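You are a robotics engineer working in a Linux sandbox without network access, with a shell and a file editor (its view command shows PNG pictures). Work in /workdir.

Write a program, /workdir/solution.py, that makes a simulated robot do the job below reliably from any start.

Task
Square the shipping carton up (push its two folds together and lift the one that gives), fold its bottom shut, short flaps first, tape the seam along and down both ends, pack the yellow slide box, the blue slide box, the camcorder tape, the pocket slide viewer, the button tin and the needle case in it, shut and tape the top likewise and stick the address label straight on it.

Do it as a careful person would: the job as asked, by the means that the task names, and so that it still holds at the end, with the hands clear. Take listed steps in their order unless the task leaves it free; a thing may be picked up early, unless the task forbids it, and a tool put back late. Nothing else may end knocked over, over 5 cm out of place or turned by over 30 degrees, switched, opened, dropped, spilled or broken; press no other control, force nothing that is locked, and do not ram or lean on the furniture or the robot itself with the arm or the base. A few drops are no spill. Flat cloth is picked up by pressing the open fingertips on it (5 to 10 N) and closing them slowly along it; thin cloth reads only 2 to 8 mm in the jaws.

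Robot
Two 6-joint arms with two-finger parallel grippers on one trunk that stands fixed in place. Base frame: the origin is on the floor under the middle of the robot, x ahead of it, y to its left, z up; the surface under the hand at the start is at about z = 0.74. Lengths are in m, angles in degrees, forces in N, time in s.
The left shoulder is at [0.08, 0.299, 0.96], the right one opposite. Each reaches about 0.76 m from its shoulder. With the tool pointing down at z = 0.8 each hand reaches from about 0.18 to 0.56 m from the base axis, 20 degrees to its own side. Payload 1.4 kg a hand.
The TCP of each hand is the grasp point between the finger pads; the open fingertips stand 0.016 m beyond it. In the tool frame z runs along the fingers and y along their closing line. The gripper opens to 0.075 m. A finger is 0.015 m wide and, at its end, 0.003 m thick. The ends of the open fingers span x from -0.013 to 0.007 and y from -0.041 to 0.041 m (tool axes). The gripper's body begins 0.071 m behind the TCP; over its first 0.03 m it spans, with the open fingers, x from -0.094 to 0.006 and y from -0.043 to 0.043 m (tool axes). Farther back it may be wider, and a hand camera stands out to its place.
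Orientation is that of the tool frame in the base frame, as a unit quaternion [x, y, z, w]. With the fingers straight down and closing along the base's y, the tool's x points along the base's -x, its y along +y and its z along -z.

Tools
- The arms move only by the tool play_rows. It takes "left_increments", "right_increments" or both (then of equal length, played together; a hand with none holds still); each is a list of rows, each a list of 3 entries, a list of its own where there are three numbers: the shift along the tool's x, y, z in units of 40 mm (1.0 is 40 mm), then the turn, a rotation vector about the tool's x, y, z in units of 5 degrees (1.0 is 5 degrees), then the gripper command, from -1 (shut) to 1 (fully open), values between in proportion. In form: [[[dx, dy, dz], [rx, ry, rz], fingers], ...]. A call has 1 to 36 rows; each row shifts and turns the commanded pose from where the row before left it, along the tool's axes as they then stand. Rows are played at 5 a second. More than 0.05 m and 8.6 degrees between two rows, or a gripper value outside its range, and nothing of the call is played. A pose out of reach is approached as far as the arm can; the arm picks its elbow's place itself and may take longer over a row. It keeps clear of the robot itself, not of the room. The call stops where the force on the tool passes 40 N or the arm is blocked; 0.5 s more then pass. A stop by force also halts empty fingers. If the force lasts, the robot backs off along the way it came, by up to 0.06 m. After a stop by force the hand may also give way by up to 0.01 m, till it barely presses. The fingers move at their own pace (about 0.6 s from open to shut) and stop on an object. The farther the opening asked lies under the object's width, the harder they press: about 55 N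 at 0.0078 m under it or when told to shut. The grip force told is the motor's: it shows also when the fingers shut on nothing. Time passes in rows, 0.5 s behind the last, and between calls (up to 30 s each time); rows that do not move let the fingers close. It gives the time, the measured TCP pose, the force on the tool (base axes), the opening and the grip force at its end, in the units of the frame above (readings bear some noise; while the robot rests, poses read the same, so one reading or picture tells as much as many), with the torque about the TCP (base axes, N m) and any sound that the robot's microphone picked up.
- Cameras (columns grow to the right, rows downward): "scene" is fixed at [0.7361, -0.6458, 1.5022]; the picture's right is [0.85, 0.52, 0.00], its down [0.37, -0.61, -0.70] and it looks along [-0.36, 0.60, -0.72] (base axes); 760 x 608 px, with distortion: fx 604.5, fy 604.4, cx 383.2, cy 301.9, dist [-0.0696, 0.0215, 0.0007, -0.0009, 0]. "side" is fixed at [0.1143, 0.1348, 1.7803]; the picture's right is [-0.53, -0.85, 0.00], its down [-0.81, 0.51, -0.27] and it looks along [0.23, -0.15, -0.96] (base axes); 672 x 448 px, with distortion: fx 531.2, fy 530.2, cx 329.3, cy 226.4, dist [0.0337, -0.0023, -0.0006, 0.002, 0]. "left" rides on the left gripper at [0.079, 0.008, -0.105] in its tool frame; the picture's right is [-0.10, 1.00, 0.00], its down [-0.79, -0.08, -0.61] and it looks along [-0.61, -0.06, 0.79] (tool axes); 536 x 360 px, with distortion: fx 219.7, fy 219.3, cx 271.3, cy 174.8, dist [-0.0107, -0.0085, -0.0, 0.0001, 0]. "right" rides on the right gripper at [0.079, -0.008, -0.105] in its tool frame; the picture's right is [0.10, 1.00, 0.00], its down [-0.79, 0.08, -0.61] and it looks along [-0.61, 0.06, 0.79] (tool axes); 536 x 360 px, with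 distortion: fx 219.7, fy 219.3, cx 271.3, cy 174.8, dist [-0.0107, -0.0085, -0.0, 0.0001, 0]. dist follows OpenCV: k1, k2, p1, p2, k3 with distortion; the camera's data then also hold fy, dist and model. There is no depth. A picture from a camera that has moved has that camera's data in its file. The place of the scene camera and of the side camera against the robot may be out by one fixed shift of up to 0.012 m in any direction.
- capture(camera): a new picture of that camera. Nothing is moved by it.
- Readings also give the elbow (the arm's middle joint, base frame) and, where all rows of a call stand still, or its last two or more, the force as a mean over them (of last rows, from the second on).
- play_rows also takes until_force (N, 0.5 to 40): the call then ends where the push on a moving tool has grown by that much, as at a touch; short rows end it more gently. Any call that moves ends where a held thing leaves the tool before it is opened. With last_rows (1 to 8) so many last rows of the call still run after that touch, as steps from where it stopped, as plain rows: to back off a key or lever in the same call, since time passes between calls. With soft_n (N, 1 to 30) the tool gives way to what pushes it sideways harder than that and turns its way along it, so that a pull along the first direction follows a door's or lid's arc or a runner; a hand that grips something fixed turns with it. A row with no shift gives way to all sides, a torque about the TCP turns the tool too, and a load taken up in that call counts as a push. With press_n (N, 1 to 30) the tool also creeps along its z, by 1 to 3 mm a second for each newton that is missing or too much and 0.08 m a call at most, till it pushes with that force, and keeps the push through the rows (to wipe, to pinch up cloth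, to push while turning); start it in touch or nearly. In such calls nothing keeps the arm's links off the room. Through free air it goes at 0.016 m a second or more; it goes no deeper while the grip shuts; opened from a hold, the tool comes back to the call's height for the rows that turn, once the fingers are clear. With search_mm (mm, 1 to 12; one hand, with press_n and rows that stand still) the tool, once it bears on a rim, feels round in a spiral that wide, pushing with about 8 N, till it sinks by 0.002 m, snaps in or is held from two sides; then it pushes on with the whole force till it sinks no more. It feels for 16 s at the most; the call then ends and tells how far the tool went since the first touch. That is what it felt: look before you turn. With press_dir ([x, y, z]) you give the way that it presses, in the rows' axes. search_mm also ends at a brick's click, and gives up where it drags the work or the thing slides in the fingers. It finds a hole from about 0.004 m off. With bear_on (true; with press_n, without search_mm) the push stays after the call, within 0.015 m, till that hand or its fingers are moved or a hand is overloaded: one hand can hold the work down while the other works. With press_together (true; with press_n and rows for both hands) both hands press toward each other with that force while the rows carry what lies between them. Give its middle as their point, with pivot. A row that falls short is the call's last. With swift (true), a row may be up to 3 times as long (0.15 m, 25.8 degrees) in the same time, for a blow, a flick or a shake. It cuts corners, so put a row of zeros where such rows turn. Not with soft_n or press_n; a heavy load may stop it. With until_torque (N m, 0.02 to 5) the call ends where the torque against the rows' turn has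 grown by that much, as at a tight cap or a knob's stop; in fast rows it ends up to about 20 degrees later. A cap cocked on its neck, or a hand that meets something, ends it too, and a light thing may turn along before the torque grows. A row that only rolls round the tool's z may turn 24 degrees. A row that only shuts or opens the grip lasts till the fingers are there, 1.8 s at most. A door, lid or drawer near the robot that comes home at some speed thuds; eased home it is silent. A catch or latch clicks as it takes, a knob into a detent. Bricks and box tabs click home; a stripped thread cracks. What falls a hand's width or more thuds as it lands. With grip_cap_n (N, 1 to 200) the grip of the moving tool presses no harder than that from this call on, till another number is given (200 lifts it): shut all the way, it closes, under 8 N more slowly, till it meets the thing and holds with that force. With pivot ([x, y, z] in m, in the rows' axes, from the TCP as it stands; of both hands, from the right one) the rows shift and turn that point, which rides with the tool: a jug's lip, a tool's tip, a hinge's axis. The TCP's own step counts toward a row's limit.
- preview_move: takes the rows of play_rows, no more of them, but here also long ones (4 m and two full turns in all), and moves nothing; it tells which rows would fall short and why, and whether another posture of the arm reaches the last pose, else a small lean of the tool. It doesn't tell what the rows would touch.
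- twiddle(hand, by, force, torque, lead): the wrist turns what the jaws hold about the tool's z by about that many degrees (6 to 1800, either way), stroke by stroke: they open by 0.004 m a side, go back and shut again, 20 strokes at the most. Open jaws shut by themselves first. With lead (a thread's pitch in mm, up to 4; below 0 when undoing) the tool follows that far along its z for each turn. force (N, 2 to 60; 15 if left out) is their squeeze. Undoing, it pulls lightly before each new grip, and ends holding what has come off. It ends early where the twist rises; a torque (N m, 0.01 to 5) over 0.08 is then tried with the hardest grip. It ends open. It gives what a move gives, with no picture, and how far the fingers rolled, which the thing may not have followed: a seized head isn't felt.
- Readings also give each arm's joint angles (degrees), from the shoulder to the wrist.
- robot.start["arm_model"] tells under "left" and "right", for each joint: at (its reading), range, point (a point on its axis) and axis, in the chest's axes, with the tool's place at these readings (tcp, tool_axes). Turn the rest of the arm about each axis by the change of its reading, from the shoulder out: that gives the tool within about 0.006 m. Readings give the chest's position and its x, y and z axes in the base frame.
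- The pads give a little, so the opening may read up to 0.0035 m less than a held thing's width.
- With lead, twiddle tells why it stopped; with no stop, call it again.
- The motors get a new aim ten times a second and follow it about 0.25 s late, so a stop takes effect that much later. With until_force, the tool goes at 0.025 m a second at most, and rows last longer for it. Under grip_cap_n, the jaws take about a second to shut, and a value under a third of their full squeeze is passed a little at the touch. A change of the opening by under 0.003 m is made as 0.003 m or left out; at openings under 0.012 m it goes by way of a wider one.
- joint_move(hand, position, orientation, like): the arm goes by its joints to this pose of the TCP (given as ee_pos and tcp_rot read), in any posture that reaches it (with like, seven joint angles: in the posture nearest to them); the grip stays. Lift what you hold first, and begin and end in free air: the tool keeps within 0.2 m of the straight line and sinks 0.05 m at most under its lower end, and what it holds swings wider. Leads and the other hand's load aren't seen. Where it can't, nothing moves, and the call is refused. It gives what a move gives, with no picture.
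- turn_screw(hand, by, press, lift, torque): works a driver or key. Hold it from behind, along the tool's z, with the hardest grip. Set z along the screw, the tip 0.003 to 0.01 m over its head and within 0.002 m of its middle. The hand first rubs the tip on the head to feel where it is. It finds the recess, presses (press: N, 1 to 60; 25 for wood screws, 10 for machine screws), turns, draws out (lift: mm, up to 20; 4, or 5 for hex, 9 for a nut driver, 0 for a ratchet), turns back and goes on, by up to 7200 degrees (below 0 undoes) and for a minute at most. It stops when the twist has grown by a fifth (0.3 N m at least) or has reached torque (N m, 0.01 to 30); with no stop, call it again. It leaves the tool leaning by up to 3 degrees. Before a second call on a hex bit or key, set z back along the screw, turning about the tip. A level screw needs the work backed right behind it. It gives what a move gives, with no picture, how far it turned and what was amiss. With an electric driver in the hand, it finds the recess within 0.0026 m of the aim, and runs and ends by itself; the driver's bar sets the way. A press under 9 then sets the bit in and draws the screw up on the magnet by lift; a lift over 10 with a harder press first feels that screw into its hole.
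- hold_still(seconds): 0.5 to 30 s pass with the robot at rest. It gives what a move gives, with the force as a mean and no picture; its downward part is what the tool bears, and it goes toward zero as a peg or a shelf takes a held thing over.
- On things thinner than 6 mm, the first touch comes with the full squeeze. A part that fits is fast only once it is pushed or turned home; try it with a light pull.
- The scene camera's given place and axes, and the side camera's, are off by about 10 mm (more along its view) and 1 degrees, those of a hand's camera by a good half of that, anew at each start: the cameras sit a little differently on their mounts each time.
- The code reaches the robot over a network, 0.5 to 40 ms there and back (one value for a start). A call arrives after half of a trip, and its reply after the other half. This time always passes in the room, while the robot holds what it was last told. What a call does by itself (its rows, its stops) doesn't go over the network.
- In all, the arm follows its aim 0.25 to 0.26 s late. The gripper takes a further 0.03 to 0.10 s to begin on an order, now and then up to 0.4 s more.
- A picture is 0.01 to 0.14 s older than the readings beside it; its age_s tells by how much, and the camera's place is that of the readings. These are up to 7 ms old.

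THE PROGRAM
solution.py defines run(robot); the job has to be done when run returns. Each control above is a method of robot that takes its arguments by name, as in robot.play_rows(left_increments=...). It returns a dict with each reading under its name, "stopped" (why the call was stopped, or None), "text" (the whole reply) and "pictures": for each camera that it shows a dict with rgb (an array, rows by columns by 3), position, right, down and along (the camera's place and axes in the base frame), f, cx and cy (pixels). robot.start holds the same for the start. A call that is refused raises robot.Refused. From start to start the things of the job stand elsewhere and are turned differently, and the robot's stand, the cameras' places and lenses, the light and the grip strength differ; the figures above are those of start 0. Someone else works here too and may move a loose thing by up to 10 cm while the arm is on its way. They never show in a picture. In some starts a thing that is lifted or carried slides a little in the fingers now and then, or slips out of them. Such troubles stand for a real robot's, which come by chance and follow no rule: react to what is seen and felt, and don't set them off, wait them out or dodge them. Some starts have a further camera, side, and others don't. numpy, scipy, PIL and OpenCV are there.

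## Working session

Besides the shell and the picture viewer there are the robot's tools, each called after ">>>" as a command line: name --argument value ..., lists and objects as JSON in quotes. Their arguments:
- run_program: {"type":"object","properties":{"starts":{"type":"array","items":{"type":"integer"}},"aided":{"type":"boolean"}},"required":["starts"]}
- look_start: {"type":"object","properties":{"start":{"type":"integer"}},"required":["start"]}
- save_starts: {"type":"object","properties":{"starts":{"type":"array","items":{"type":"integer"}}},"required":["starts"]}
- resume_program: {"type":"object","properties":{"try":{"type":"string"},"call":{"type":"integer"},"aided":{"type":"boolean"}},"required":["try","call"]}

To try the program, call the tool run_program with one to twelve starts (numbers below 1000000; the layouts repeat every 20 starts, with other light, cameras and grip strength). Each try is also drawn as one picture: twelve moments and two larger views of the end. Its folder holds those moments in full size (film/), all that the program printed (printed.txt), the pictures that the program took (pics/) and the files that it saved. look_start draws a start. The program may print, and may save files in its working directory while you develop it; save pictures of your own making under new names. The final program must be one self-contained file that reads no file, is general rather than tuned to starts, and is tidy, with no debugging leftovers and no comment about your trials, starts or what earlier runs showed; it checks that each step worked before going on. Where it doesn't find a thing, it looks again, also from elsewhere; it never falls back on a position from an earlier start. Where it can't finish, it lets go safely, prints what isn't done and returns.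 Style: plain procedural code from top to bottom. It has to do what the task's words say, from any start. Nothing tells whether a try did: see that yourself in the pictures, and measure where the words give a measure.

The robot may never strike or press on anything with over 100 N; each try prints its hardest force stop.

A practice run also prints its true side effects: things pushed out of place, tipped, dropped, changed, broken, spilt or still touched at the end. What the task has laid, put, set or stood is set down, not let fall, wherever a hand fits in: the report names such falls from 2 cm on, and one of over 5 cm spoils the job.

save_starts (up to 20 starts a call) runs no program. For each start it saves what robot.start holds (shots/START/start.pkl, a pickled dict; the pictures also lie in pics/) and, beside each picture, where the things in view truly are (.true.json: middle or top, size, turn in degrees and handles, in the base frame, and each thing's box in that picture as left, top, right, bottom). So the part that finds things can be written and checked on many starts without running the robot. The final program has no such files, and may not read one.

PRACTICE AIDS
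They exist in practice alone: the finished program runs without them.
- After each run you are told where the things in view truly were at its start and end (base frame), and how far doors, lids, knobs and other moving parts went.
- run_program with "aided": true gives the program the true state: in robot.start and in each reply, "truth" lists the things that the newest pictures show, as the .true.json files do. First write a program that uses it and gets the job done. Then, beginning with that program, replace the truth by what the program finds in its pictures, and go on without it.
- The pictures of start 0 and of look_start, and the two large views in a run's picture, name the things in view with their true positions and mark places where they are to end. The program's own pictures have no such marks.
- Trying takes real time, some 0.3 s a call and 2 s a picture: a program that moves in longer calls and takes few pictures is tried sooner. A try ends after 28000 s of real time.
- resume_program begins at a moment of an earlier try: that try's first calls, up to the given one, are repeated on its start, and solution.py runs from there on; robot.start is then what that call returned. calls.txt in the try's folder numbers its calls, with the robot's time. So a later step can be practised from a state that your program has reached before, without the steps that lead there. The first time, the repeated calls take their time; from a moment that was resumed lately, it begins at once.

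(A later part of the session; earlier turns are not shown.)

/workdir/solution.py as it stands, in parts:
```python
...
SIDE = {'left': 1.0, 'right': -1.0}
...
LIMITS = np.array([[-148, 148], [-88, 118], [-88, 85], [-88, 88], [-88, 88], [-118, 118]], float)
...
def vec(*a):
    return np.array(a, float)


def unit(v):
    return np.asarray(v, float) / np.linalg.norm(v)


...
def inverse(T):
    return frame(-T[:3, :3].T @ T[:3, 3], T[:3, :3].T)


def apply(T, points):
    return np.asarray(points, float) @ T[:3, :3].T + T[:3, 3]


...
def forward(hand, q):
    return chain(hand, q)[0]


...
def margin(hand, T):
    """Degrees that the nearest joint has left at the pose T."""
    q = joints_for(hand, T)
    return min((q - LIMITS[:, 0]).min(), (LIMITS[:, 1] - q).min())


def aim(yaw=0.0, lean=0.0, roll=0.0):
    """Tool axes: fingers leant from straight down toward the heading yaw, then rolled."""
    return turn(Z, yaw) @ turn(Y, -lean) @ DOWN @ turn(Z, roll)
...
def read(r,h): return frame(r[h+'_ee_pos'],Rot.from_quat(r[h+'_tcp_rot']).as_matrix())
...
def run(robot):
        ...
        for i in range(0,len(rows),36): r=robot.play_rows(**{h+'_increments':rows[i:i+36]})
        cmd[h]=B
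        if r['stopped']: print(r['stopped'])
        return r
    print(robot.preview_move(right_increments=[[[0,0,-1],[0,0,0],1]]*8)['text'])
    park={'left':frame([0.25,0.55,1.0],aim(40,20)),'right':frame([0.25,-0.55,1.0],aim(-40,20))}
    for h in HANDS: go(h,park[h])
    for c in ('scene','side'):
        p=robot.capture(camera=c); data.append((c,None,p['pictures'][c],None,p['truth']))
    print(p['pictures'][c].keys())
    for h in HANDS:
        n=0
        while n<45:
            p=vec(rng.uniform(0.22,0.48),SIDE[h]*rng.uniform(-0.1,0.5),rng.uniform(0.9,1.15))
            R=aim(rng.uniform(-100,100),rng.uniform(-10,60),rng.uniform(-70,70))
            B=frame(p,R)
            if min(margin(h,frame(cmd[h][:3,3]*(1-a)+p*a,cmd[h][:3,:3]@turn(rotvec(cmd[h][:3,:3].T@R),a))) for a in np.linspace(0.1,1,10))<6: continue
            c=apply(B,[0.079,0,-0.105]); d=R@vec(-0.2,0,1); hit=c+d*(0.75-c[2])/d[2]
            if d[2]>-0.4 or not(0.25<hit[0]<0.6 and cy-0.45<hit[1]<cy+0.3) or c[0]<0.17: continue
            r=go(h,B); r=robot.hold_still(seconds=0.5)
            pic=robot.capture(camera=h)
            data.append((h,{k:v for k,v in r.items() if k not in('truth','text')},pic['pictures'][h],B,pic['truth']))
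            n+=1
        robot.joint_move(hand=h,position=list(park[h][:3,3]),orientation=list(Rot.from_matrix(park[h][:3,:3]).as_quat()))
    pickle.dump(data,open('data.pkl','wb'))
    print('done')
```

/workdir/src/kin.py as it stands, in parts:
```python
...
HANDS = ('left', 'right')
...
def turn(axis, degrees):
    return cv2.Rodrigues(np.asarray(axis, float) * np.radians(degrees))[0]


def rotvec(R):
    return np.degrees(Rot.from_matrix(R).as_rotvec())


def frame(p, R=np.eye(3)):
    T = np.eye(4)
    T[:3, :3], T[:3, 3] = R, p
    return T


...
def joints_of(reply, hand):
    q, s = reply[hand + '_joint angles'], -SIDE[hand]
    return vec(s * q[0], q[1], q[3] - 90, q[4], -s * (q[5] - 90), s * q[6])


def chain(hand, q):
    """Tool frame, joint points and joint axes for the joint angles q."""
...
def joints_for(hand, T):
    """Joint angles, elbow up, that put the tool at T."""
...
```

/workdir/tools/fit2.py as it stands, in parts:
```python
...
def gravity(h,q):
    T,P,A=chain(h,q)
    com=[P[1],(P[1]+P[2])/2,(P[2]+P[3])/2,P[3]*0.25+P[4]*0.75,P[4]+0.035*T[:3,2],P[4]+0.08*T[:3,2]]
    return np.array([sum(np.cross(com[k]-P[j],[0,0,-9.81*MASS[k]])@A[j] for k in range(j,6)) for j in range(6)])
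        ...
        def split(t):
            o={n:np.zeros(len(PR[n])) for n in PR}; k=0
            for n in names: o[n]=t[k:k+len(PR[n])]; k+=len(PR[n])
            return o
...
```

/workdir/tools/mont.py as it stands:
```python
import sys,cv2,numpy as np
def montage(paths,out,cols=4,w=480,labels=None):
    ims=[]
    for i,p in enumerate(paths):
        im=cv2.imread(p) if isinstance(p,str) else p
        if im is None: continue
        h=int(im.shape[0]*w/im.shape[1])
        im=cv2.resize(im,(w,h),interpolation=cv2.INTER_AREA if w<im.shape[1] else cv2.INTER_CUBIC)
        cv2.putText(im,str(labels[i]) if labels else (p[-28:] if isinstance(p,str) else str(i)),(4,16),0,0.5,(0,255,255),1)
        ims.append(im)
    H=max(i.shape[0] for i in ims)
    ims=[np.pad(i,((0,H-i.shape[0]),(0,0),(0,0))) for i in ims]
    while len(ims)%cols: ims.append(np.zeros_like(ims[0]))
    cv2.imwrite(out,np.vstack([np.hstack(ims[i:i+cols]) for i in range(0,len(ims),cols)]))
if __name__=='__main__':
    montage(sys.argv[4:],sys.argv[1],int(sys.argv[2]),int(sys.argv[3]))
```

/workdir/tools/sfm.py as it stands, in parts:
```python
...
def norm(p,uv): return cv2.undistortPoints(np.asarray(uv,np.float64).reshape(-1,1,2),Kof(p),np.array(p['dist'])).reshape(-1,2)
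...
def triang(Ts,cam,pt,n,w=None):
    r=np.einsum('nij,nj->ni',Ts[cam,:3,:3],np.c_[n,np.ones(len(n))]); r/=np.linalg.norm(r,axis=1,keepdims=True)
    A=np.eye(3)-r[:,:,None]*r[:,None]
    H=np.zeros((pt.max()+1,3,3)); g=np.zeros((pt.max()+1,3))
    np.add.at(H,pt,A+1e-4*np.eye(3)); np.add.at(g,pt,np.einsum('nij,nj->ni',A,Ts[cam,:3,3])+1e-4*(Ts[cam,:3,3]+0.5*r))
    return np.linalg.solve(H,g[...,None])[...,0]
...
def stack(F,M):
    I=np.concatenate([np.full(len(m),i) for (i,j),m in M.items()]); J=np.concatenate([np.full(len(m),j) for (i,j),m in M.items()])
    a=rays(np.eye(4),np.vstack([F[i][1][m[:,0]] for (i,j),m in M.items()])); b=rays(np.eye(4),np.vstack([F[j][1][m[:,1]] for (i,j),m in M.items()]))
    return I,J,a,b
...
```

View /workdir/v/m.png

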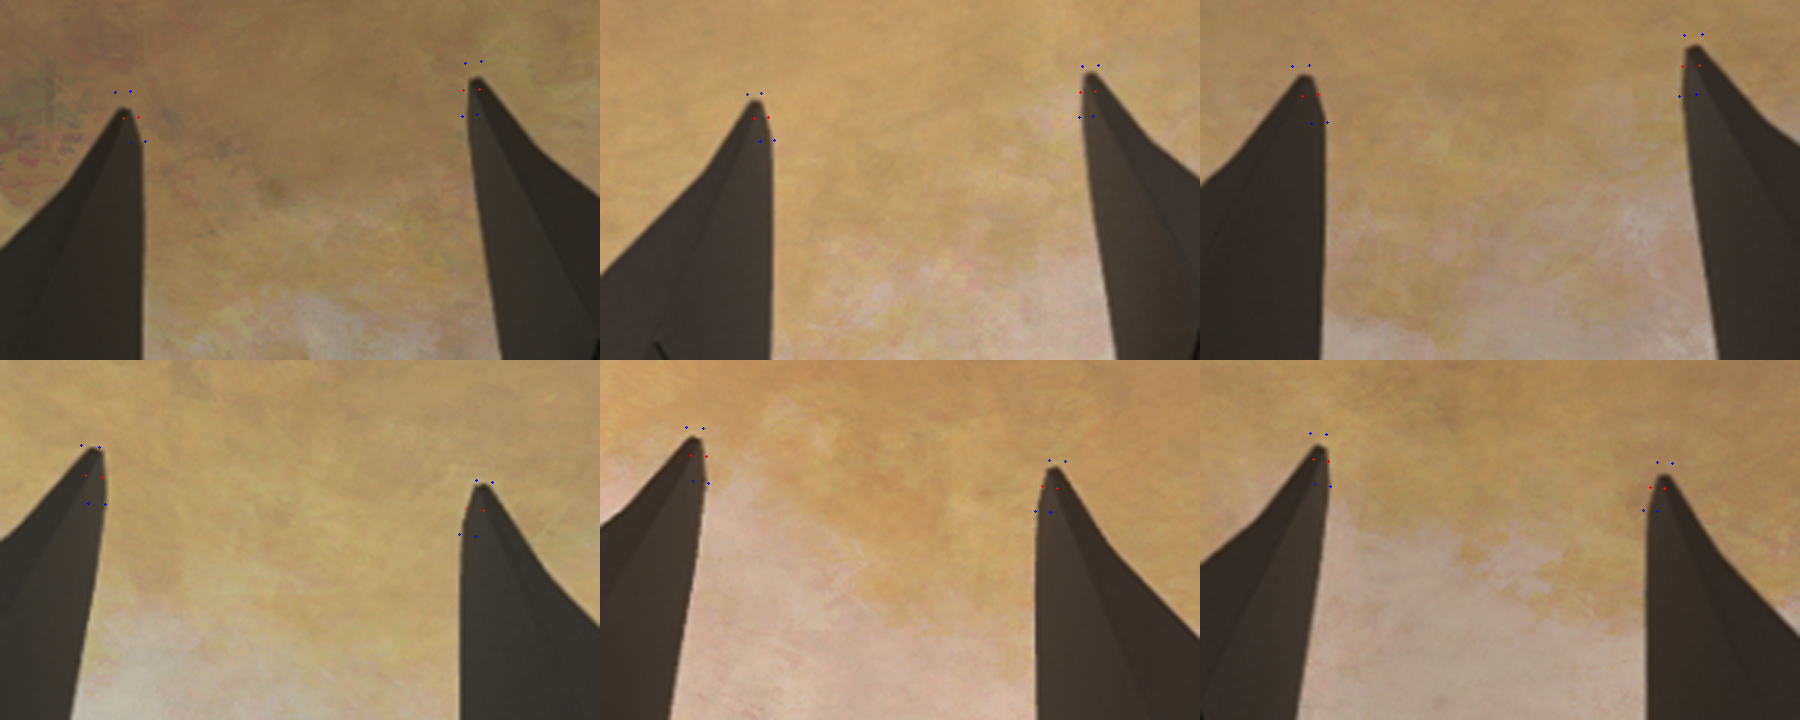

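```bash
cd /workdir; cat > tools/trk.py <<'E'
import sys; sys.path.insert(0,'tools')
from fit2 import *
for s in (1,5,0):
    D=pickle.load(open(f'runs/003_start{s}/data.pkl','rb'))
    for h in HANDS:
        d=[x for x in D if x[0]==h]; E=[];V=[];G=[];TQ=[]
        for a,b in zip(d[:-1],d[1:]):
            A,B=a[3],b[3]; f=1-0.02/np.linalg.norm(A[:3,3]-B[:3,3]); f=max(f,0.9)
            C=frame(A[:3,3]*(1-f)+B[:3,3]*f,A[:3,:3]@turn(rotvec(A[:3,:3].T@B[:3,:3]),f))
            q=joints_for(h,B); V.append(np.tanh((q-joints_for(h,C))/0.5)); E.append(joints_of(b[1],h)-q); G.append(gravity(h,q))
            T,P,Ax=chain(h,q); F=np.array(b[1][h+'_mean force']); M=np.array(b[1][h+'_wrist_torque'])
            TQ.append([(np.cross(T[:3,3]-P[j],F)+M)@Ax[j] for j in range(6)])
        E,V,G,TQ=map(np.array,(E,V,G,TQ)); out=[]
        for j in range(6):
            A=np.c_[V[:,j],G[:,j]+1e-9,np.ones(len(E))]; c=np.linalg.lstsq(A,E[:,j],rcond=1e-4)[0]; out.append(np.r_[c,(E[:,j]-A@c).std(),np.polyfit(np.radians(E[:,j]),TQ[:,j],1)[0]])
        o=np.array(out).T
        print(s,h,'band',o[0],'grav',o[1],'c',o[2],'res',o[3],'kp',o[4].round())
# 3D points
for s in (1,0):
    Ts,T0,I,J,a,b,e,H,S,fs=pickle.load(open(f'v/003_start{s}_sfm.pkl','rb'))
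E
python3 tools/trk.py; python3 - <<'E'
import cv2,numpy as np
a=cv2.imread('shots/3/pics/000_side.png')[0:448,130:480]; b=cv2.imread('shots/13/pics/000_scene.png'); c=cv2.imread('shots/14/pics/000_side.png')[0:250,200:450]
f=lambda i:cv2.resize(i,None,fx=800/i.shape[0],fy=800/i.shape[0],interpolation=cv2.INTER_CUBIC)
g=lambda i:(255*(i/255.)**0.6).astype(np.uint8)
cv2.imwrite('v/m.png',g(np.hstack([f(a),f(c),f(cv2.imread('runs/002_start0/film/04_11s.png')[80:480,250:520])])))
E
```

```text
1 left band [-0.28 -0.56 -0.69 -0.52 -0.35 -0.37] grav [-0.   -0.01  0.14 -0.08  0.62  0.  ] c [-0.19 -0.11 -0.49  0.07  0.34  0.12] res [0.23 0.38 0.41 0.39 0.2  0.22] kp [ 17.  -8.  36. -16.  -3.   4.]
1 right band [-0.23 -0.65 -0.68 -0.48 -0.34 -0.43] grav [-0.   -0.01  0.07 -0.29  0.25  0.  ] c [-0.09 -0.21  0.04 -0.22 -0.02  0.2 ] res [0.15 0.38 0.48 0.29 0.19 0.22] kp [ 19. -13.  35.  -4.  -3.   2.]
5 left band [-0.26 -0.46 -0.72 -0.66 -0.36 -0.37] grav [-0.   -0.03  0.04 -0.11  0.44 -0.  ] c [-0.09 -0.06  0.1  -0.05  0.38 -0.12] res [0.21 0.37 0.4  0.33 0.24 0.23] kp [ 17. -11.  34. -11.  -2.   1.]
5 right band [-0.26 -0.77 -0.71 -0.65 -0.49 -0.46] grav [ 0.    0.04 -0.07 -0.31  0.07  0.  ] c [ 0.01 -0.51  0.99 -0.29 -0.16  0.35] res [0.16 0.35 0.42 0.33 0.2  0.23] kp [ 10. -11.  34.  -3.  -0.   1.]
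0 left band [ 0.51 -1.32 -0.12 -0.47 -1.46 -1.87] grav [-0.    0.59 -6.5   1.51 -4.12 -0.  ] c [-18.51 -10.16  32.16   4.78  -4.68  -8.35] res [4.64 5.   8.72 5.15 4.17 6.23] kp [-0.  1. -0. -0. -0.  0.]
0 right band [-0.37 -0.9  -0.8  -0.55 -0.58 -0.47] grav [ 0.    0.15  0.37 -0.35  0.61  0.  ] c [ 0.58 -0.28 -2.55  0.76  0.04  1.16] res [0.42 0.67 1.   0.78 0.44 0.43] kp [ 4. -3. 10. -6. -1.  3.]
```

View /workdir/v/m.png

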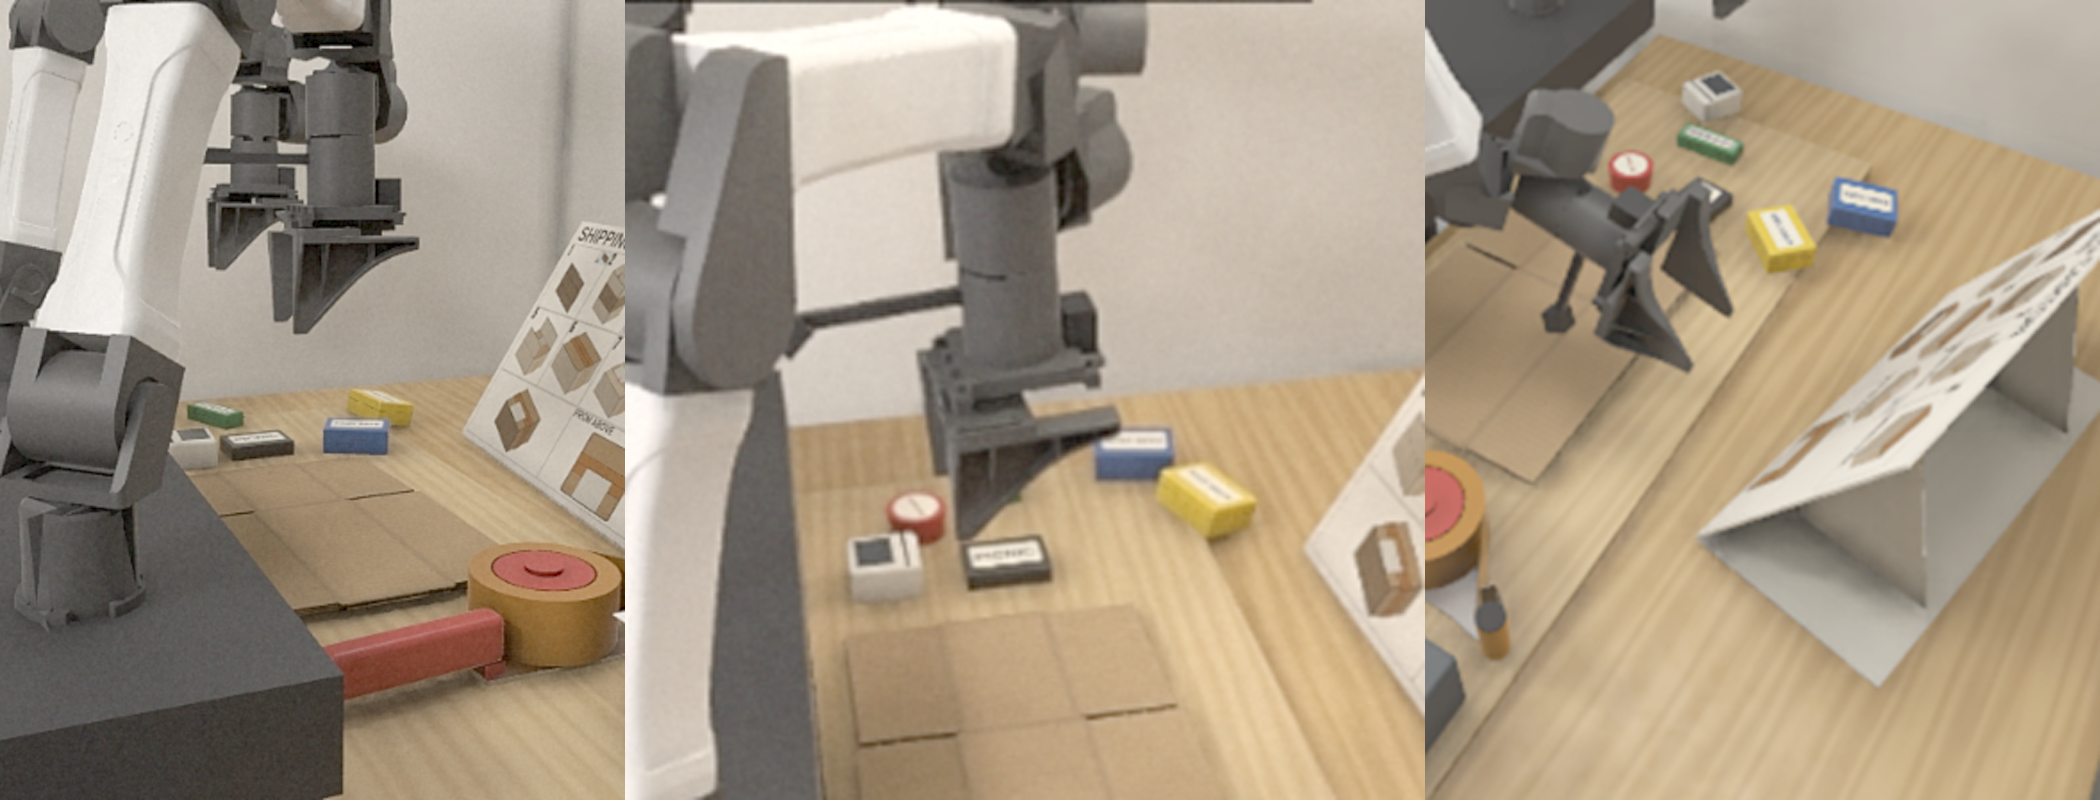

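```bash
cd /workdir; cat > src/arm.py <<'E'


# ---------------------------------------------------------------- moving the arms

MASSES = (0.12, 1.3, 0.85, 0.46, 0.37, 0.7)
FLEX = vec(0, 0.055, 0.03, 0.3, 0.4, 0)
PLAY = vec(0, 0.05, 0.05, 0.14, 0.13, 0)
DRAG = vec(0.45, 0.05, 0.03, 0.03, 0.12, 0.14)
FRICTION = vec(0.25, 0.6, 0.7, 0.55, 0.4, 0.4)
OPEN, SHUT = 1.0, -1.0
S = {}


class Failed(Exception):
    pass


def reading(reply, hand):
    return frame(reply[hand + '_ee_pos'], Rot.from_quat(reply[hand + '_tcp_rot']).as_matrix())


def begin(robot):
    S.update(robot=robot, reply=robot.start, fixed={}, mount={})
    S['command'] = {h: reading(robot.start, h) for h in HANDS}
    S['goal'] = {h: reading(robot.start, h) for h in HANDS}
    S['grip'] = {h: OPEN for h in HANDS}
    for key in ('offset', 'lead', 'way'):
        S[key] = {h: np.zeros(6) for h in HANDS}


def droop(hand, q):
    """How far the links give under their own weight, unseen by the motors."""
    T, P, A = chain(hand, q)
    middles = np.array([P[1], (P[1] + P[2]) / 2, (P[2] + P[3]) / 2, P[3] * 0.25 + P[4] * 0.75,
                        P[4] + 0.035 * T[:3, 2], P[4] + 0.08 * T[:3, 2]])
    arms = np.array([np.array(MASSES[j:]) @ (middles[j:] - P[j]) for j in range(6)])
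    torque = (np.cross(arms, -9.81 * Z) * A).sum(1)
    return FLEX * torque + PLAY * np.tanh(torque / 0.1)


def link_angles(hand):
    """The joint angles behind the gears, but for the encoders' offsets."""
    q = (joints_of(S['reply'], hand) + joints_for(hand, reading(S['reply'], hand))) / 2
    if abs(q - joints_of(S['reply'], hand)).max() > 0.3:
        q = joints_of(S['reply'], hand)
    trail = np.clip(q - joints_for(hand, S['command'][hand]), -1.5 * FRICTION, 1.5 * FRICTION)
    return q + droop(hand, q) + DRAG * trail


def pose(hand):
    return forward(hand, link_angles(hand) + S['offset'][hand])


def width(hand):
    return S['reply'][hand + '_width']


def opening(metres):
    return float(np.clip(metres / 0.0375 - 1, -1, 1))


def between(A, B, share):
    return frame(A[:3, 3] + share * (B[:3, 3] - A[:3, 3]), A[:3, :3] @ turn(rotvec(A[:3, :3].T @ B[:3, :3]), share))


def distance(A, B):
    return np.linalg.norm(A[:3, 3] - B[:3, 3]), np.linalg.norm(rotvec(A[:3, :3].T @ B[:3, :3]))


def play(commands, **options):
    """Send the commanded poses of one or both hands as rows."""
    count = len(next(iter(commands.values())))
    for first in range(0, count, 36):
        rows = {}
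        for hand, poses in commands.items():
            rows[hand + '_increments'] = []
            for T, grip in poses[first:first + 36]:
                step = inverse(S['command'][hand]) @ T
                rows[hand + '_increments'].append(
                    [(step[:3, 3] / 0.04).tolist(), (rotvec(step[:3, :3]) / 5).tolist(), float(grip)])
                S['command'][hand], S['grip'][hand] = T, grip
        S['reply'] = S['robot'].play_rows(**rows, **options)
        if S['reply']['stopped']:
            for hand in commands:
                S['command'][hand] = reading(S['reply'], hand)
                S['lead'][hand], S['way'][hand] = np.zeros(6), np.zeros(6)
                S['goal'][hand] = pose(hand)
            return S['reply']['stopped']
    return None


def move(paths, speed=0.2, spin=36.0, grip=None, wait=0, **options):
    """Take the hands together through their lists of true poses."""
    paths = {h: [p] if isinstance(p, np.ndarray) and p.ndim == 2 else list(p) for h, p in paths.items()}
    legs = max(len(p) for p in paths.values())
    paths = {h: [S['goal'][h]] + p + p[-1:] * (legs - len(p)) for h, p in paths.items()}
    commands = {h: [] for h in paths}
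    last = {h: (joints_for(h, S['goal'][h]), S['command'][h]) for h in paths}
    for leg in range(legs):
        far, angle = np.max([distance(p[leg], p[leg + 1]) for p in paths.values()], 0)
        count = int(max(1, np.ceil(5 * far / speed - 0.05), np.ceil(5 * angle / spin - 0.05)))
        for i in range(count):
            aims = {}
            for h, p in paths.items():
                q = joints_for(h, between(p[leg], p[leg + 1], (i + 1) / count))
                S['way'][h] = np.clip(S['way'][h] + (q - last[h][0]) / 0.4, -1, 1)
                motor = q - S['offset'][h] - droop(h, q) + S['lead'][h] + FRICTION * S['way'][h]
                aims[h] = q, forward(h, np.clip(motor, LIMITS[:, 0] + 0.5, LIMITS[:, 1] - 0.5))
            far, angle = np.max([distance(last[h][1], aims[h][1]) for h in paths], 0)
            parts = int(max(1, np.ceil(far / 0.049), np.ceil(angle / 8.5)))
            for h in paths:
                fingers = S['grip'][h] if grip is None else grip.get(h, S['grip'][h])
                commands[h] += [(between(last[h][1], aims[h][1], (k + 1) / parts), fingers) for k in range(parts)]
            last = aims
    for h, p in paths.items():
        S['goal'][h] = p[-1]
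        commands[h] += commands[h][-1:] * wait
    return play(commands, **options)


def settle(hands, within=0.0015, tries=3):
    """Take out what the soft joints fall short of the goal."""
    for _ in range(tries):
        off = [h for h in hands if np.any(distance(pose(h), S['goal'][h]) > vec(within, within * 700))]
        if not off:
            return
        for h in off:
            short = joints_for(h, S['goal'][h]) - link_angles(h) - S['offset'][h]
            S['lead'][h] = S['lead'][h] + 0.9 * np.clip(short, -8, 8)
            S['way'][h] = np.clip(S['way'][h] + short / 0.4, -1, 1)
        move({h: S['goal'][h] for h in off})


def go(hand, path, grip=None, exact=False, **options):
    stopped = move({hand: path}, grip=None if grip is None else {hand: grip}, **options)
    if exact and not stopped:
        settle([hand])
    return stopped


def fingers(hand, grip, **options):
    return play({hand: [(S['command'][hand], grip)] * 2}, **options)


def relax(hand):
    S['lead'][hand] = np.zeros(6)


def shifted(T, *by):
    return frame(T[:3, 3] + np.ravel(by), T[:3, :3])
E
cat > src/see.py <<'E'


# ---------------------------------------------------------------- cameras

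def given_place(picture):
    u, _, v = np.linalg.svd(np.array([picture['right'], picture['down'], picture['along']], float).T)
    return frame(picture['position'], u @ v)


def look(camera):
    """A new picture, with the camera's true place under 'T'."""
    picture = dict(S['robot'].capture(camera=camera)['pictures'][camera], name=camera)
    picture['T'] = S['fixed'].get(camera, given_place(picture))
    if camera in HANDS:
        picture['q'] = link_angles(camera)
        if camera not in S['mount']:
            S['mount'][camera] = inverse(reading(S['reply'], camera)) @ picture['T']
        picture['T'] = pose(camera) @ S['mount'][camera]
    return picture


def lens(picture):
    K = np.array([[picture['f'], 0, picture['cx']], [0, picture.get('fy', picture['f']), picture['cy']], [0, 0, 1]])
    return K, np.array(picture.get('dist', np.zeros(5)), float)


def project(picture, points):
    K, (k1, k2, p1, p2, k3) = lens(picture)
    c = apply(inverse(picture['T']), points)
    depth = np.maximum(c[..., 2], 1e-3)
    x, y = c[..., 0] / depth, c[..., 1] / depth
    r = np.minimum(x * x + y * y, 10)
    s = 1 + k1 * r + k2 * r * r + k3 * r ** 3
    u = (x * s + 2 * p1 * x * y + p2 * (r + 2 * x * x)) * K[0, 0] + K[0, 2]
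    v = (y * s + p1 * (r + 2 * y * y) + 2 * p2 * x * y) * K[1, 1] + K[1, 2]
    unseen = (c[..., 2] < 0.01) | (r > 1.5 * (K[0, 2] ** 2 + K[1, 2] ** 2) / K[0, 0] ** 2)
    return np.where(unseen[..., None], -99.0, np.stack([u, v], -1))


def bearings(picture, pixels):
    n = cv2.undistortPoints(np.asarray(pixels, float).reshape(-1, 1, 2), *lens(picture)).reshape(-1, 2)
    rays = np.c_[n, np.ones(len(n))]
    return rays / np.linalg.norm(rays, axis=1, keepdims=True)


def on_plane(picture, pixels, height):
    rays, eye = bearings(picture, pixels) @ picture['T'][:3, :3].T, picture['T'][:3, 3]
    return eye + rays * ((height - eye[2]) / np.minimum(rays[:, 2:], -1e-3))


def grid(x0, x1, y0, y1, z, step):
    x, y = np.meshgrid(np.arange(x1, x0, -step), np.arange(y1, y0, -step), indexing='ij')
    return np.stack([x, y, np.full(x.shape, z)], -1)


def sample(picture, points, image=None):
    return cv2.remap(picture['rgb'] if image is None else image, project(picture, points).astype(np.float32),
                     None, cv2.INTER_LINEAR)


def features(picture, mask):
    """SIFT points of the picture itself and of the table as seen from above."""
    sift = cv2.SIFT_create(nfeatures=600, contrastThreshold=0.015, edgeThreshold=8, enable_precise_upscale=True)
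    grey = cv2.cvtColor(picture['rgb'], cv2.COLOR_RGB2GRAY)
    plan = grid(0.1, 0.7, -0.75, 0.65, 0.755, 0.0016)
    seen = cv2.erode(sample(picture, plan, mask), np.ones((13, 13), np.uint8))
    pixels, marks = [np.zeros((0, 2))], [np.zeros((0, 128), np.float32)]
    for flat, image, allowed in ((False, grey, mask), (True, sample(picture, plan, grey), seen)):
        points, found = sift.detectAndCompute(image, allowed)
        small = [p.size < 14 for p in points]
        if any(small):
            uv = np.array([p.pt for p in points])[small]
            if flat:
                uv = project(picture, plan[0, 0] - 0.0016 * np.c_[uv[:, 1], uv[:, 0], np.zeros(len(uv))])
            pixels.append(uv)
            marks.append(found[small])
    pixels, marks = np.vstack(pixels), np.vstack(marks)
    return pixels, bearings(picture, pixels), np.sqrt(marks / marks.sum(1, keepdims=True))


def matches(first, second, A, B):
    """Bearings of the points that two pictures, taken at about A and B, have in common."""
    alike = first[2] @ second[2].T
    j = alike.argmax(1)
    best = alike.max(1)
    i = np.nonzero((best > 0.92) & (alike.max(0)[j] == best))[0]
    j = j[i]
    same = abs(second[0][j][:, None] - second[0]).sum(2) < 4
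    clear = 1 - best[i] < 0.7 * (1 - np.where(same, 0, alike[i]).max(1, initial=0))
    a, b = first[1][i[clear]], second[1][j[clear]]
    ra, rb, base = a @ A[:3, :3].T, b @ B[:3, :3].T, unit(B[:3, 3] - A[:3, 3])
    normal = np.cross(base, ra)
    likely = (abs((normal * rb).sum(1)) < 0.22 * np.linalg.norm(normal, axis=1)) & (ra @ base > rb @ base - 0.2)
    a, b = a[likely], b[likely]
    if len(a) >= 14:
        good = cv2.findEssentialMat(a[:, :2] / a[:, 2:], b[:, :2] / b[:, 2:], np.eye(3), cv2.RANSAC, 0.99, 0.0045)[1]
        if good is not None and np.count_nonzero(good) >= 12:
            return a[good.ravel() > 0], b[good.ravel() > 0]
    return a[:0], b[:0]


def epipolar(places, I, J, a, b, focal):
    """Pixels by which matched bearings miss each other."""
    ra, rb = np.einsum('nij,nj->ni', places[I, :3, :3], a), np.einsum('nij,nj->ni', places[J, :3, :3], b)
    base = places[J, :3, 3] - places[I, :3, 3]
    ca, cb = np.cross(base, ra), np.cross(base, rb)
    return (ra * cb).sum(1) / np.sqrt((cb * cb).sum(1) / focal[I] ** 2 + (ca * ca).sum(1) / focal[J] ** 2)


def finger_marks(pictures):
    """Mask of what the open hand leaves free in its own pictures, and the pixels of its two tips."""
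    light = np.percentile([p['rgb'][..., 0] for p in pictures], 65, axis=0).astype(np.float32)
    dark, bright = np.percentile(light[120:200, 170:370], [4, 70])
    _, labels = cv2.connectedComponents((light < (dark + bright) / 2).astype(np.uint8))
    hand = labels == np.bincount(labels[260:][labels[260:] > 0]).argmax()
    tips = []
    for left in (150, 268):
        v, u = np.nonzero(hand[:, left:left + 118])
        top, column = v.min() - 5, int(u[v < v.min() + 2].mean()) + left - 7
        patch = cv2.resize(light[top:top + 14, column:column + 15], None, fx=4, fy=4, interpolation=cv2.INTER_CUBIC)
        v, u = np.nonzero(patch < np.percentile(patch, [4, 70]).mean())
        tips.append([(u[v < v.min() + 8].mean() + 0.5) / 4 - 0.5 + column, v.min() / 4 - 0.5 + top])
    hand[285:, 100:440] = True
    return cv2.erode((~hand).astype(np.uint8) * 255, np.ones((11, 11), np.uint8)), np.array(tips)


def calibrate(pictures):
    """Fit the encoders' offsets and the cameras' true places to pictures of the resting table."""
    fixed = [p['name'] for p in pictures if p['name'] not in HANDS]
    own = {h: [p for p in pictures if p['name'] == h] for h in HANDS}
    marks = {h: finger_marks(own[h]) for h in HANDS}
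    S['free'] = {h: marks[h][0] for h in HANDS}
    found = [features(p, S['free'].get(p['name'], np.full(p['rgb'].shape[:2], 255, np.uint8))) for p in pictures]
    pairs = [(i, j, *matches(found[i], found[j], pictures[i]['T'], pictures[j]['T']))
             for i in range(len(pictures)) for j in range(i)]
    I, J = (np.concatenate([np.full(len(p[2]), p[k]) for p in pairs]) for k in (0, 1))
    a, b = (np.vstack([p[k] for p in pairs]) for k in (2, 3))
    focal = np.array([p['f'] for p in pictures])
    spread = np.array([2, 1, 1, 3, 3, 4, 0.005, 0.005, 0.01, 0.5, 0.5, 0.5] * 2
                      + [0.015, 0.015, 0.02, 1, 1, 1] * len(fixed))

    def nudged(T, by):
        return T @ frame(by[:3], turn(by[3:6], 1))

    def unpack(x):
        x = x * spread
        return ({h: x[12 * k:12 * k + 6] for k, h in enumerate(HANDS)},
                {h: nudged(S['mount'][h], x[12 * k + 6:]) for k, h in enumerate(HANDS)},
                {p['name']: nudged(p['T'], x[24 + 6 * fixed.index(p['name']):]) for p in pictures if p['name'] in fixed})

    def misses(x):
        offset, mount, stands = unpack(x)
        places = np.array([stands[p['name']] if p['name'] in fixed else
                           forward(p['name'], p['q'] + offset[p['name']]) @ mount[p['name']] for p in pictures])
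        tips = [project(dict(own[h][0], T=mount[h]), [[0.0047, -0.0395, 0.016], [0.0047, 0.0395, 0.016]])
                - marks[h][1] for h in HANDS]
        return np.r_[epipolar(places, I, J, a, b, focal), np.ravel(tips)]

    x = np.zeros(len(spread))
    for scale in (40, 20, 10, 5, 3, 2, 1.5, 1.5, 1.5):
        miss = misses(x)
        weight = np.r_[np.full(len(I), 0.35), np.full(8, 2.0)] / np.sqrt(1 + (miss / scale) ** 2) ** 1.5
        slopes = np.array([(misses(x + 1e-3 * e) - miss) / 1e-3 for e in np.eye(len(x))]) * weight
        x -= np.linalg.solve(slopes @ slopes.T + np.eye(len(x)), slopes @ (miss * weight) + x)
    S['offset'], S['mount'], S['fixed'] = unpack(x)
    for h in HANDS:
        S['goal'][h] = pose(h)
    return np.count_nonzero(abs(misses(x)) < 1), np.median(abs(misses(x))), misses(x)[-8:]


# Tool place (y toward the hand's own side), heading, lean and roll of the calibration views.
SURVEY = ((0.30, 0.22, 0.99, -10, 10, 50), (0.43, 0.27, 0.93, -20, 15, 0), (0.45, 0.25, 1.05, -75, 25, 0),
          (0.44, 0.05, 0.96, -80, 20, -40), (0.40, -0.05, 1.08, -45, 40, -50), (0.33, -0.08, 0.93, -50, 20, 10),
          (0.33, 0.02, 0.98, 10, 25, -15), (0.28, 0.10, 1.08, -40, 25, -20), (0.28, 0.30, 1.02, -50, 35, -40))
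PARK = {h: frame([0.27, 0.30 * SIDE[h], 1.07], aim(0, 25)) for h in HANDS}


def survey():
    pictures = []
    move(PARK)
    for hand in HANDS:
        s = SIDE[hand]
        for x, y, z, yaw, lean, roll in SURVEY:
            go(hand, frame([x, s * y, z], aim(s * yaw, lean, s * roll)), wait=2)
            pictures.append(look(hand))
        go(hand, PARK[hand], wait=2)
        pictures.append(look(hand))
    return pictures + [look(name) for name in S['robot'].start['pictures'] if name not in HANDS]
E
cat > src/dbg.py <<'E'

import pickle,base64,zlib,time
np.set_printoptions(precision=3,suppress=True,linewidth=200)
class Counter:
    def __init__(s,robot,n): s.r=robot; s.n=n; s.start=robot.start; s.Refused=robot.Refused; s.truth={}
    def __getattr__(s,k):
        def f(**a):
            out=getattr(s.r,k)(**a); s.n+=1
            if out.get('stopped'): print('  STOP',s.n,out['stopped'][:200])
            for line in out['text'].split('\n'):
                if any(w in line for w in ('sound','short','heard','note')): print('  TXT',s.n,line[:200])
            if k=='capture':
                for t in out.get('truth',[]): s.truth[t['name']]=t
            return out
        return f
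def check(name):
    pickle.dump(({k:v for k,v in S.items() if k!='robot'},S['robot'].n),open(f'ck_{name}.pkl','wb'))
    print('CHECK',name,S['robot'].n,'t',S['reply']['t'])
NSNAP=[0]
def snap(name,cams=('scene','side'),say=True):
    S['robot'].truth={}; out=[]
    for c in cams:
        p=look(c); cv2.imwrite(f'snap_{NSNAP[0]:02d}_{name}_{c}.png',p['rgb'][...,::-1]); out.append(p)
    T=S['robot'].truth
    pickle.dump((out,T,{h:pose(h) for h in HANDS},{k:v for k,v in S['reply'].items() if k not in('pictures','truth')}),open(f'snap_{NSNAP[0]:02d}_{name}.pkl','wb'))
    if say:
        c=T.get('shipping carton',{})
        print(NSNAP[0],name,c.get('centre'),c.get('yaw'),c.get('tilt'),' '.join(''.join(w[0] for w in n.split()[2:])+'=%d'%t['now'] for n,t in T.items() if 'now' in t))
    NSNAP[0]+=1
    return T
def tell(*hands):
    for h in hands:
        P=pose(h); G=S['goal'][h]
        print('   ',h,P[:3,3],'err',((P[:3,3]-G[:3,3])*1000).round(1),rotvec(P[:3,:3]@G[:3,:3].T).round(1),'F',S['reply'][h+'_ft_force'],'w',width(h))
def start(robot):
    if STATE is None:
        begin(Counter(robot,0)); S['truth0']={t['name']:t for t in robot.start.get('truth',[])}
        return None
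    st,n=pickle.loads(zlib.decompress(base64.b64decode(STATE)))
    S.update(st); S['robot']=Counter(robot,n)
    return STAGE
E
cat > tools/mk.py <<'E'
import sys,pickle,base64,zlib,os,glob
parts=[p for p in ['kin','arm','see','find','job','dbg'] if os.path.exists(f'src/{p}.py')]
s=''.join(open(f'src/{p}.py').read() for p in parts)
if len(sys.argv)>2:
    d=glob.glob(f'runs/{sys.argv[2]}*')[0]
    raw=open(f'{d}/ck_{sys.argv[3]}.pkl','rb').read(); st,n=pickle.loads(raw)
    st['reply']={k:v for k,v in st['reply'].items() if k!='pictures'}
    s+=f"STATE={base64.b64encode(zlib.compress(pickle.dumps((st,n))))!r}\nSTAGE={sys.argv[3]!r}\n"; print('resume',d,n)
else: s+="STATE=None\n"
s+=open(sys.argv[1]).read()
open('solution.py','w').write(s); compile(s,'solution.py','exec')
E
cat > exp/e3.py <<'E'
def run(robot):
    start(robot)
    pics=survey(); pickle.dump((pics,S['mount']),open('survey.pkl','wb'))
    t=time.time(); print(calibrate(pics),time.time()-t)
    print(S['offset'],{h:S['mount'][h][:3,3] for h in HANDS})
    check('cal')
    cy=S['truth0']['shipping carton']['centre'][1]
    for i,(p,R) in enumerate([((0.49,cy-0.39,0.85),aim(0,0)),((0.50,cy-0.35,0.81),aim(-70,25)),((0.53,cy-0.37,0.83),aim(-100,20,20)),((0.53,cy-0.42,0.86),aim(0,5,-100)),((0.45,cy-0.38,0.85),aim(0,5,0)),((0.43,cy-0.36,0.93),aim(0,-5,0)),((0.30,cy-0.36,0.90),aim(0,-5,80)),((0.30,cy-0.36,0.90),aim(0,-5,-80))]):
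        T=frame(p,R); print(margin('right',T).round())
        go('right',[shifted(S['goal']['right'],0,0,0.04),shifted(T,0,0,0.05),T],wait=1); tell('right'); settle(['right']); tell('right')
        snap('gun',['right'],False)
E
python3 tools/mk.py exp/e3.py; python3 - <<'E'
exec(open('solution.py').read())
for x,y,z,yaw,lean,roll in SURVEY:
    T=frame([x,y,z],aim(yaw,lean,roll)); print(joints_for('left',T).round(),margin('left',T).round())
print(joints_for('left',PARK['left']))
E
```

```text
[-26.  -6.  17.  69.   3.  34.] 19.0
[-5. 18.  4. 53. -4. 15.] 35.0
[ -3.  27. -36.  91. -24.  70.] -3.0
[-29.  41. -37.  73. -15.  10.] 15.0
[-41.  21. -25.  54.  -2. -47.] 34.0
[-56.  36. -21.  55.   2.   5.] 33.0
[-49.  16.  -4.  64.  21. -72.] 24.0
[-39.  -5.  -3.  73.  -0. -19.] 15.0
[ 19. -17.  23.  70. -32.  25.] 18.0
[  0.    -22.725  12.416  75.309   0.      0.   ]
```

>>> run_program --starts '[1]' --aided true

```text
start 1: the program ran to its end; ended at 110 s after 84 calls; force stops 0; side effects: none; picture: runs/004_start1/film.png
truly, at the start (base frame, m): shipping carton middle [0.305, 0.116, 0.751], turned -90.0 degrees; yellow slide box middle [0.44, 0.301, 0.764], turned 0.0 degrees; shipping carton inside top [0.263, 0.116, 0.827], turned -90.0 degrees; blue slide box middle [0.47, 0.415, 0.764], turned -111.0 degrees; camcorder tape middle [0.33, 0.301, 0.758], turned 0.0 degrees; pocket slide viewer middle [0.225, 0.301, 0.766], turned -90.0 degrees; button tin middle [0.225, 0.389, 0.762], turned -90.0 degrees; needle case middle [0.314, 0.428, 0.759], turned -31.0 degrees; address label middle [0.411, -0.384, 0.824], turned -90.0 degrees; shipping carton back wall middle [0.306, -0.034, 0.76], turned to 178.0 degrees (shut 90.0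, open 0.0); shipping carton back bottom flap middle [0.219, -0.034, 0.76], turned to 0.0 degrees (shut 90.0, open 0.0); packing board middle [0.335, 0.011, 0.744], turned -90.0 degrees; shipping carton right wall middle [0.306, -0.069, 0.753], turned to 2.0 degrees (shut 90.0, open 0.0); shipping carton front bottom flap middle [0.219, 0.116, 0.751], turned to 0.0 degrees (shut 90.0, open 0.0); shipping carton right bottom flap middle [0.223, -0.069, 0.753], turned to -0.0 degrees (shut 90.0, open 0.0); shipping carton left wall middle [0.305, 0.151, 0.757], turned to 2.0 degrees (shut 90.0, open 0.0)
truly, at the end (base frame, m): shipping carton middle [0.305, 0.116, 0.751], turned -90.0 degrees; yellow slide box middle [0.44, 0.301, 0.764], turned 0.0 degrees; shipping carton inside top [0.263, 0.116, 0.827], turned -90.0 degrees; blue slide box middle [0.47, 0.415, 0.764], turned -111.0 degrees; camcorder tape middle [0.33, 0.301, 0.758], turned 0.0 degrees; pocket slide viewer middle [0.225, 0.301, 0.766], turned -90.0 degrees; button tin middle [0.225, 0.389, 0.762], turned -90.0 degrees; needle case middle [0.314, 0.428, 0.759], turned -31.0 degrees; address label middle [0.411, -0.384, 0.824], turned -90.0 degrees; red tape gun middle [0.344, -0.242, 0.778], turned 5.0 degrees; shipping carton right top flap middle [0.388, -0.069, 0.753], turned to -0.0 degrees (shut 90.0, open 0.0); label feeder middle [0.437, -0.384, 0.786], turned -90.0 degrees; shipping carton back top flap middle [0.392, -0.034, 0.76], turned to 0.0 degrees (shut 90.0, open 0.0); shipping carton right wall middle [0.306, -0.069, 0.753], turned to 2.0 degrees (shut 90.0, open 0.0); shipping carton back wall middle [0.306, -0.034, 0.76], turned to 178.0 degrees (shut 90.0, open 0.0); carton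 leaflet middle [0.704, 0.002, 0.873], turned -87.0 degrees
truly, parts that move: shipping carton back wall turns from 90 (shut) to 0 (open) degrees: 178 at the start, 178 to 178 on the way, 178 at the end; shipping carton back bottom flap turns from 90 (shut) to 0 (open) degrees: 0 at the start, 0 to 0 on the way, 0 at the end; shipping carton right wall turns from 90 (shut) to 0 (open) degrees: 2 at the start, 2 to 2 on the way, 2 at the end; shipping carton front bottom flap turns from 90 (shut) to 0 (open) degrees: 0 at the start, 0 to 0 on the way, 0 at the end; shipping carton right bottom flap turns from 90 (shut) to 0 (open) degrees: -0 at the start, -0 to -0 on the way, -0 at the end; shipping carton left wall turns from 90 (shut) to 0 (open) degrees: 2 at the start, 2 to 2 on the way, 2 at the end; shipping carton left bottom flap turns from 90 (shut) to 0 (open) degrees: 0 at the start, 0 to 0 on the way, 0 at the end; shipping carton left top flap turns from 90 (shut) to 0 (open) degrees: 0 at the start, 0 to 0 on the way, 0 at the end
ed as far as the arm can: row 1 (row 1: joint 4 at its end (1 is at the shoulder); short by 0.006 m and 5.0 degrees)
    right [ 0.453 -0.259  0.863] err [-77.1  45.2   3.2] [ 11.2  28.8 156.6] F [0.6, 0.0, 0.3] w 0.075
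35.0
  TXT 65 right hand out of reach, approached as far as the arm can: row 1 (row 1: joint 4 at its end (1 is at the shoulder); short by 0.043 m and 0.0 degrees)
    right [ 0.453 -0.258  0.863] err [ 2.8  5.6 13.1] [ -22.1    0.4 -101.1] F [2.5, -0.3, 0.3] w 0.075
  TXT 66 right hand out of reach, approached as far as the arm can: row 1 (row 1: joint 4 at its end (1 is at the shoulder); short by 0.01 m and 4.0 degrees)
  TXT 67 right hand out of reach, approached as far as the arm can: row 1 (row 1: joint 4 at its end (1 is at the shoulder); short by 0.009 m and 3.0 degrees)
  TXT 68 right hand out of reach, approached as far as the arm can: row 1 (row 1: joint 4 at its end (1 is at the shoulder); short by 0.012 m and 5.0 degrees)
    right [ 0.457 -0.262  0.869] err [ 6.6  2.3 18.9] [-23.8  -3.9 -93.3] F [-1.2, -0.7, -0.9] w 0.075
7.0
  TXT 70 right hand out of reach, approached as far as the arm can: row 1 (row 1: joint 4 at its end (1 is at the shoulder); short by 0.037 m and 0.0 degrees)
    right [ 0.459 -0.263  0.872] err [ 29.  -19.2 -58.4] [-31.5 -11.7 -90.9] F [2.4, 0.4, 0.2] w 0.075
  TXT 71 right hand out of reach, approached as far as the arm can: row 1 (row 1: joint 4 at its end (1 is at the shoulder); short by 0.02 m and 5.0 degrees)
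  TXT 72 right hand out of reach, approached as far as the arm can: row 1 (row 1: joint 4 at its end (1 is at the shoulder); short by 0.012 m and 3.0 degrees)
  TXT 73 right hand out of reach, approached as far as the arm can: row 1 (row 1: joint 4 at its end (1 is at the shoulder); short by 0.019 m and 6.0 degrees)
    right [ 0.47  -0.277  0.884] err [ 39.8 -33.4 -46.1] [-31.1 -15.  -83.7] F [-2.7, 0.9, -0.3] w 0.075
26.0
  TXT 75 right hand out of reach, approached as far as the arm can: row 1 (row 1: joint 4 at its end (1 is at the shoulder); short by 0.025 m and 1.0 degrees)
    right [ 0.47  -0.287  0.885] err [170.3 -43.  -15.2] [-25.9   3.7  -5.5] F [-1.8, 0.0, 0.0] w 0.075
    right [ 0.452 -0.225  0.899] err [151.8  19.2  -0.6] [-23.4  -4.   18.5] F [1.7, -0.2, 0.3] w 0.075
26.0
    right [ 0.499 -0.276  0.88 ] err [198.7 -31.6 -20.3] [ -6.7 -13.7   2.2] F [2.2, 0.6, 1.3] w 0.075
    right [ 0.495 -0.187  0.853] err [195.   57.2 -47.4] [  9.4 -18.2  -4.2] F [-2.3, -1.8, -0.4] w 0.075
```

```bash
cd /workdir; cut -c1-220 runs/004_start1/printed.txt | head -32
```

```text
(np.int64(3465), np.float64(0.9548947552771113), array([  8.83 ,  -4.404,   0.548,  -3.551,  -8.325,  -1.313, -10.363,  -1.206])) 15.967007398605347
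{'left': array([1.494, 0.347, 0.377, 1.681, 0.136, 1.353]), 'right': array([ 1.91 , -0.078,  0.659, -2.751, -0.163, -1.68 ])} {'left': array([ 0.085,  0.006, -0.117]), 'right': array([ 0.08 , -0.   , -0.107])}
CHECK cal 43 t 53.1
20.0
    right [ 0.491 -0.275  0.852] err [ 1.  -1.1  1.5] [ 0.  -0.6  0. ] F [0.6, 0.1, 0.6] w 0.075
    right [ 0.49  -0.272  0.847] err [ 0.1  1.7 -3.1] [ 0.   0.1 -0. ] F [4.6, 0.9, 0.7] w 0.075
36.0
    right [ 0.499 -0.231  0.81 ] err [-0.7  2.6 -0.2] [-0.  -0.1  0.3] F [1.2, 0.3, -0.5] w 0.075
    right [ 0.501 -0.234  0.81 ] err [1.3 0.5 0.3] [-0.   0.  -0.2] F [-3.0, -0.2, 0.2] w 0.075
-11.0
    right [ 0.522 -0.252  0.83 ] err [-7.8  2.1  0.4] [ 1.   4.3 12.3] F [0.7, 0.1, 0.8] w 0.075
    right [ 0.521 -0.248  0.83 ] err [-8.8  6.4 -0.3] [ 0.7  4.4 12.9] F [-1.8, -0.8, -0.8] w 0.075
23.0
  TXT 59 right hand out of reach, approached as far as the arm can: row 10 (row 10: joint 6 at its end (1 is at the shoulder); short by 0.003 m and 8.0 degrees)
    right [ 0.497 -0.248  0.829] err [-32.8  56.2 -30.6] [ -3.2  17.8 151.1] F [1.4, 0.8, 0.5] w 0.075
  TXT 61 right hand out of reach, approached as far as the arm can: row 2 (row 2: joint 4 at its end (1 is at the shoulder); short by 0.009 m and 3.0 degrees)
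  TXT 62 right hand out of reach, approached as far as the arm can: row 1 (row 1: joint 4 at its end (1 is at the shoulder); short by 0.005 m and 4.0 degrees)
  TXT 63 right hand out of reach, approached as far as the arm can: row 1 (row 1: joint 4 at its end (1 is at the shoulder); short by 0.006 m and 5.0 degrees)
    right [ 0.453 -0.259  0.863] err [-77.1  45.2   3.2] [ 11.2  28.8 156.6] F [0.6, 0.0, 0.3] w 0.075
35.0
  TXT 65 right hand out of reach, approached as far as the arm can: row 1 (row 1: joint 4 at its end (1 is at the shoulder); short by 0.043 m and 0.0 degrees)
    right [ 0.453 -0.258  0.863] err [ 2.8  5.6 13.1] [ -22.1    0.4 -101.1] F [2.5, -0.3, 0.3] w 0.075
  TXT 66 right hand out of reach, approached as far as the arm can: row 1 (row 1: joint 4 at its end (1 is at the shoulder); short by 0.01 m and 4.0 degrees)
  TXT 67 right hand out of reach, approached as far as the arm can: row 1 (row 1: joint 4 at its end (1 is at the shoulder); short by 0.009 m and 3.0 degrees)
  TXT 68 right hand out of reach, approached as far as the arm can: row 1 (row 1: joint 4 at its end (1 is at the shoulder); short by 0.012 m and 5.0 degrees)
    right [ 0.457 -0.262  0.869] err [ 6.6  2.3 18.9] [-23.8  -3.9 -93.3] F [-1.2, -0.7, -0.9] w 0.075
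7.0
  TXT 70 right hand out of reach, approached as far as the arm can: row 1 (row 1: joint 4 at its end (1 is at the shoulder); short by 0.037 m and 0.0 degrees)
    right [ 0.459 -0.263  0.872] err [ 29.  -19.2 -58.4] [-31.5 -11.7 -90.9] F [2.4, 0.4, 0.2] w 0.075
  TXT 71 right hand out of reach, approached as far as the arm can: row 1 (row 1: joint 4 at its end (1 is at the shoulder); short by 0.02 m and 5.0 degrees)
  TXT 72 right hand out of reach, approached as far as the arm can: row 1 (row 1: joint 4 at its end (1 is at the shoulder); short by 0.012 m and 3.0 degrees)
  TXT 73 right hand out of reach, approached as far as the arm can: row 1 (row 1: joint 4 at its end (1 is at the shoulder); short by 0.019 m and 6.0 degrees)
```

```bash
cd /workdir; python3 - <<'E'
import sys,glob; sys.path.insert(0,'tools')
from mont import *
fs=sorted(glob.glob('runs/004_start1/snap_*right.png'))
montage([cv2.rotate(cv2.imread(f),cv2.ROTATE_180)[120:360,90:450] for f in fs[:4]],'v/m.png',2,900)
E
```

```text
(no output)
```

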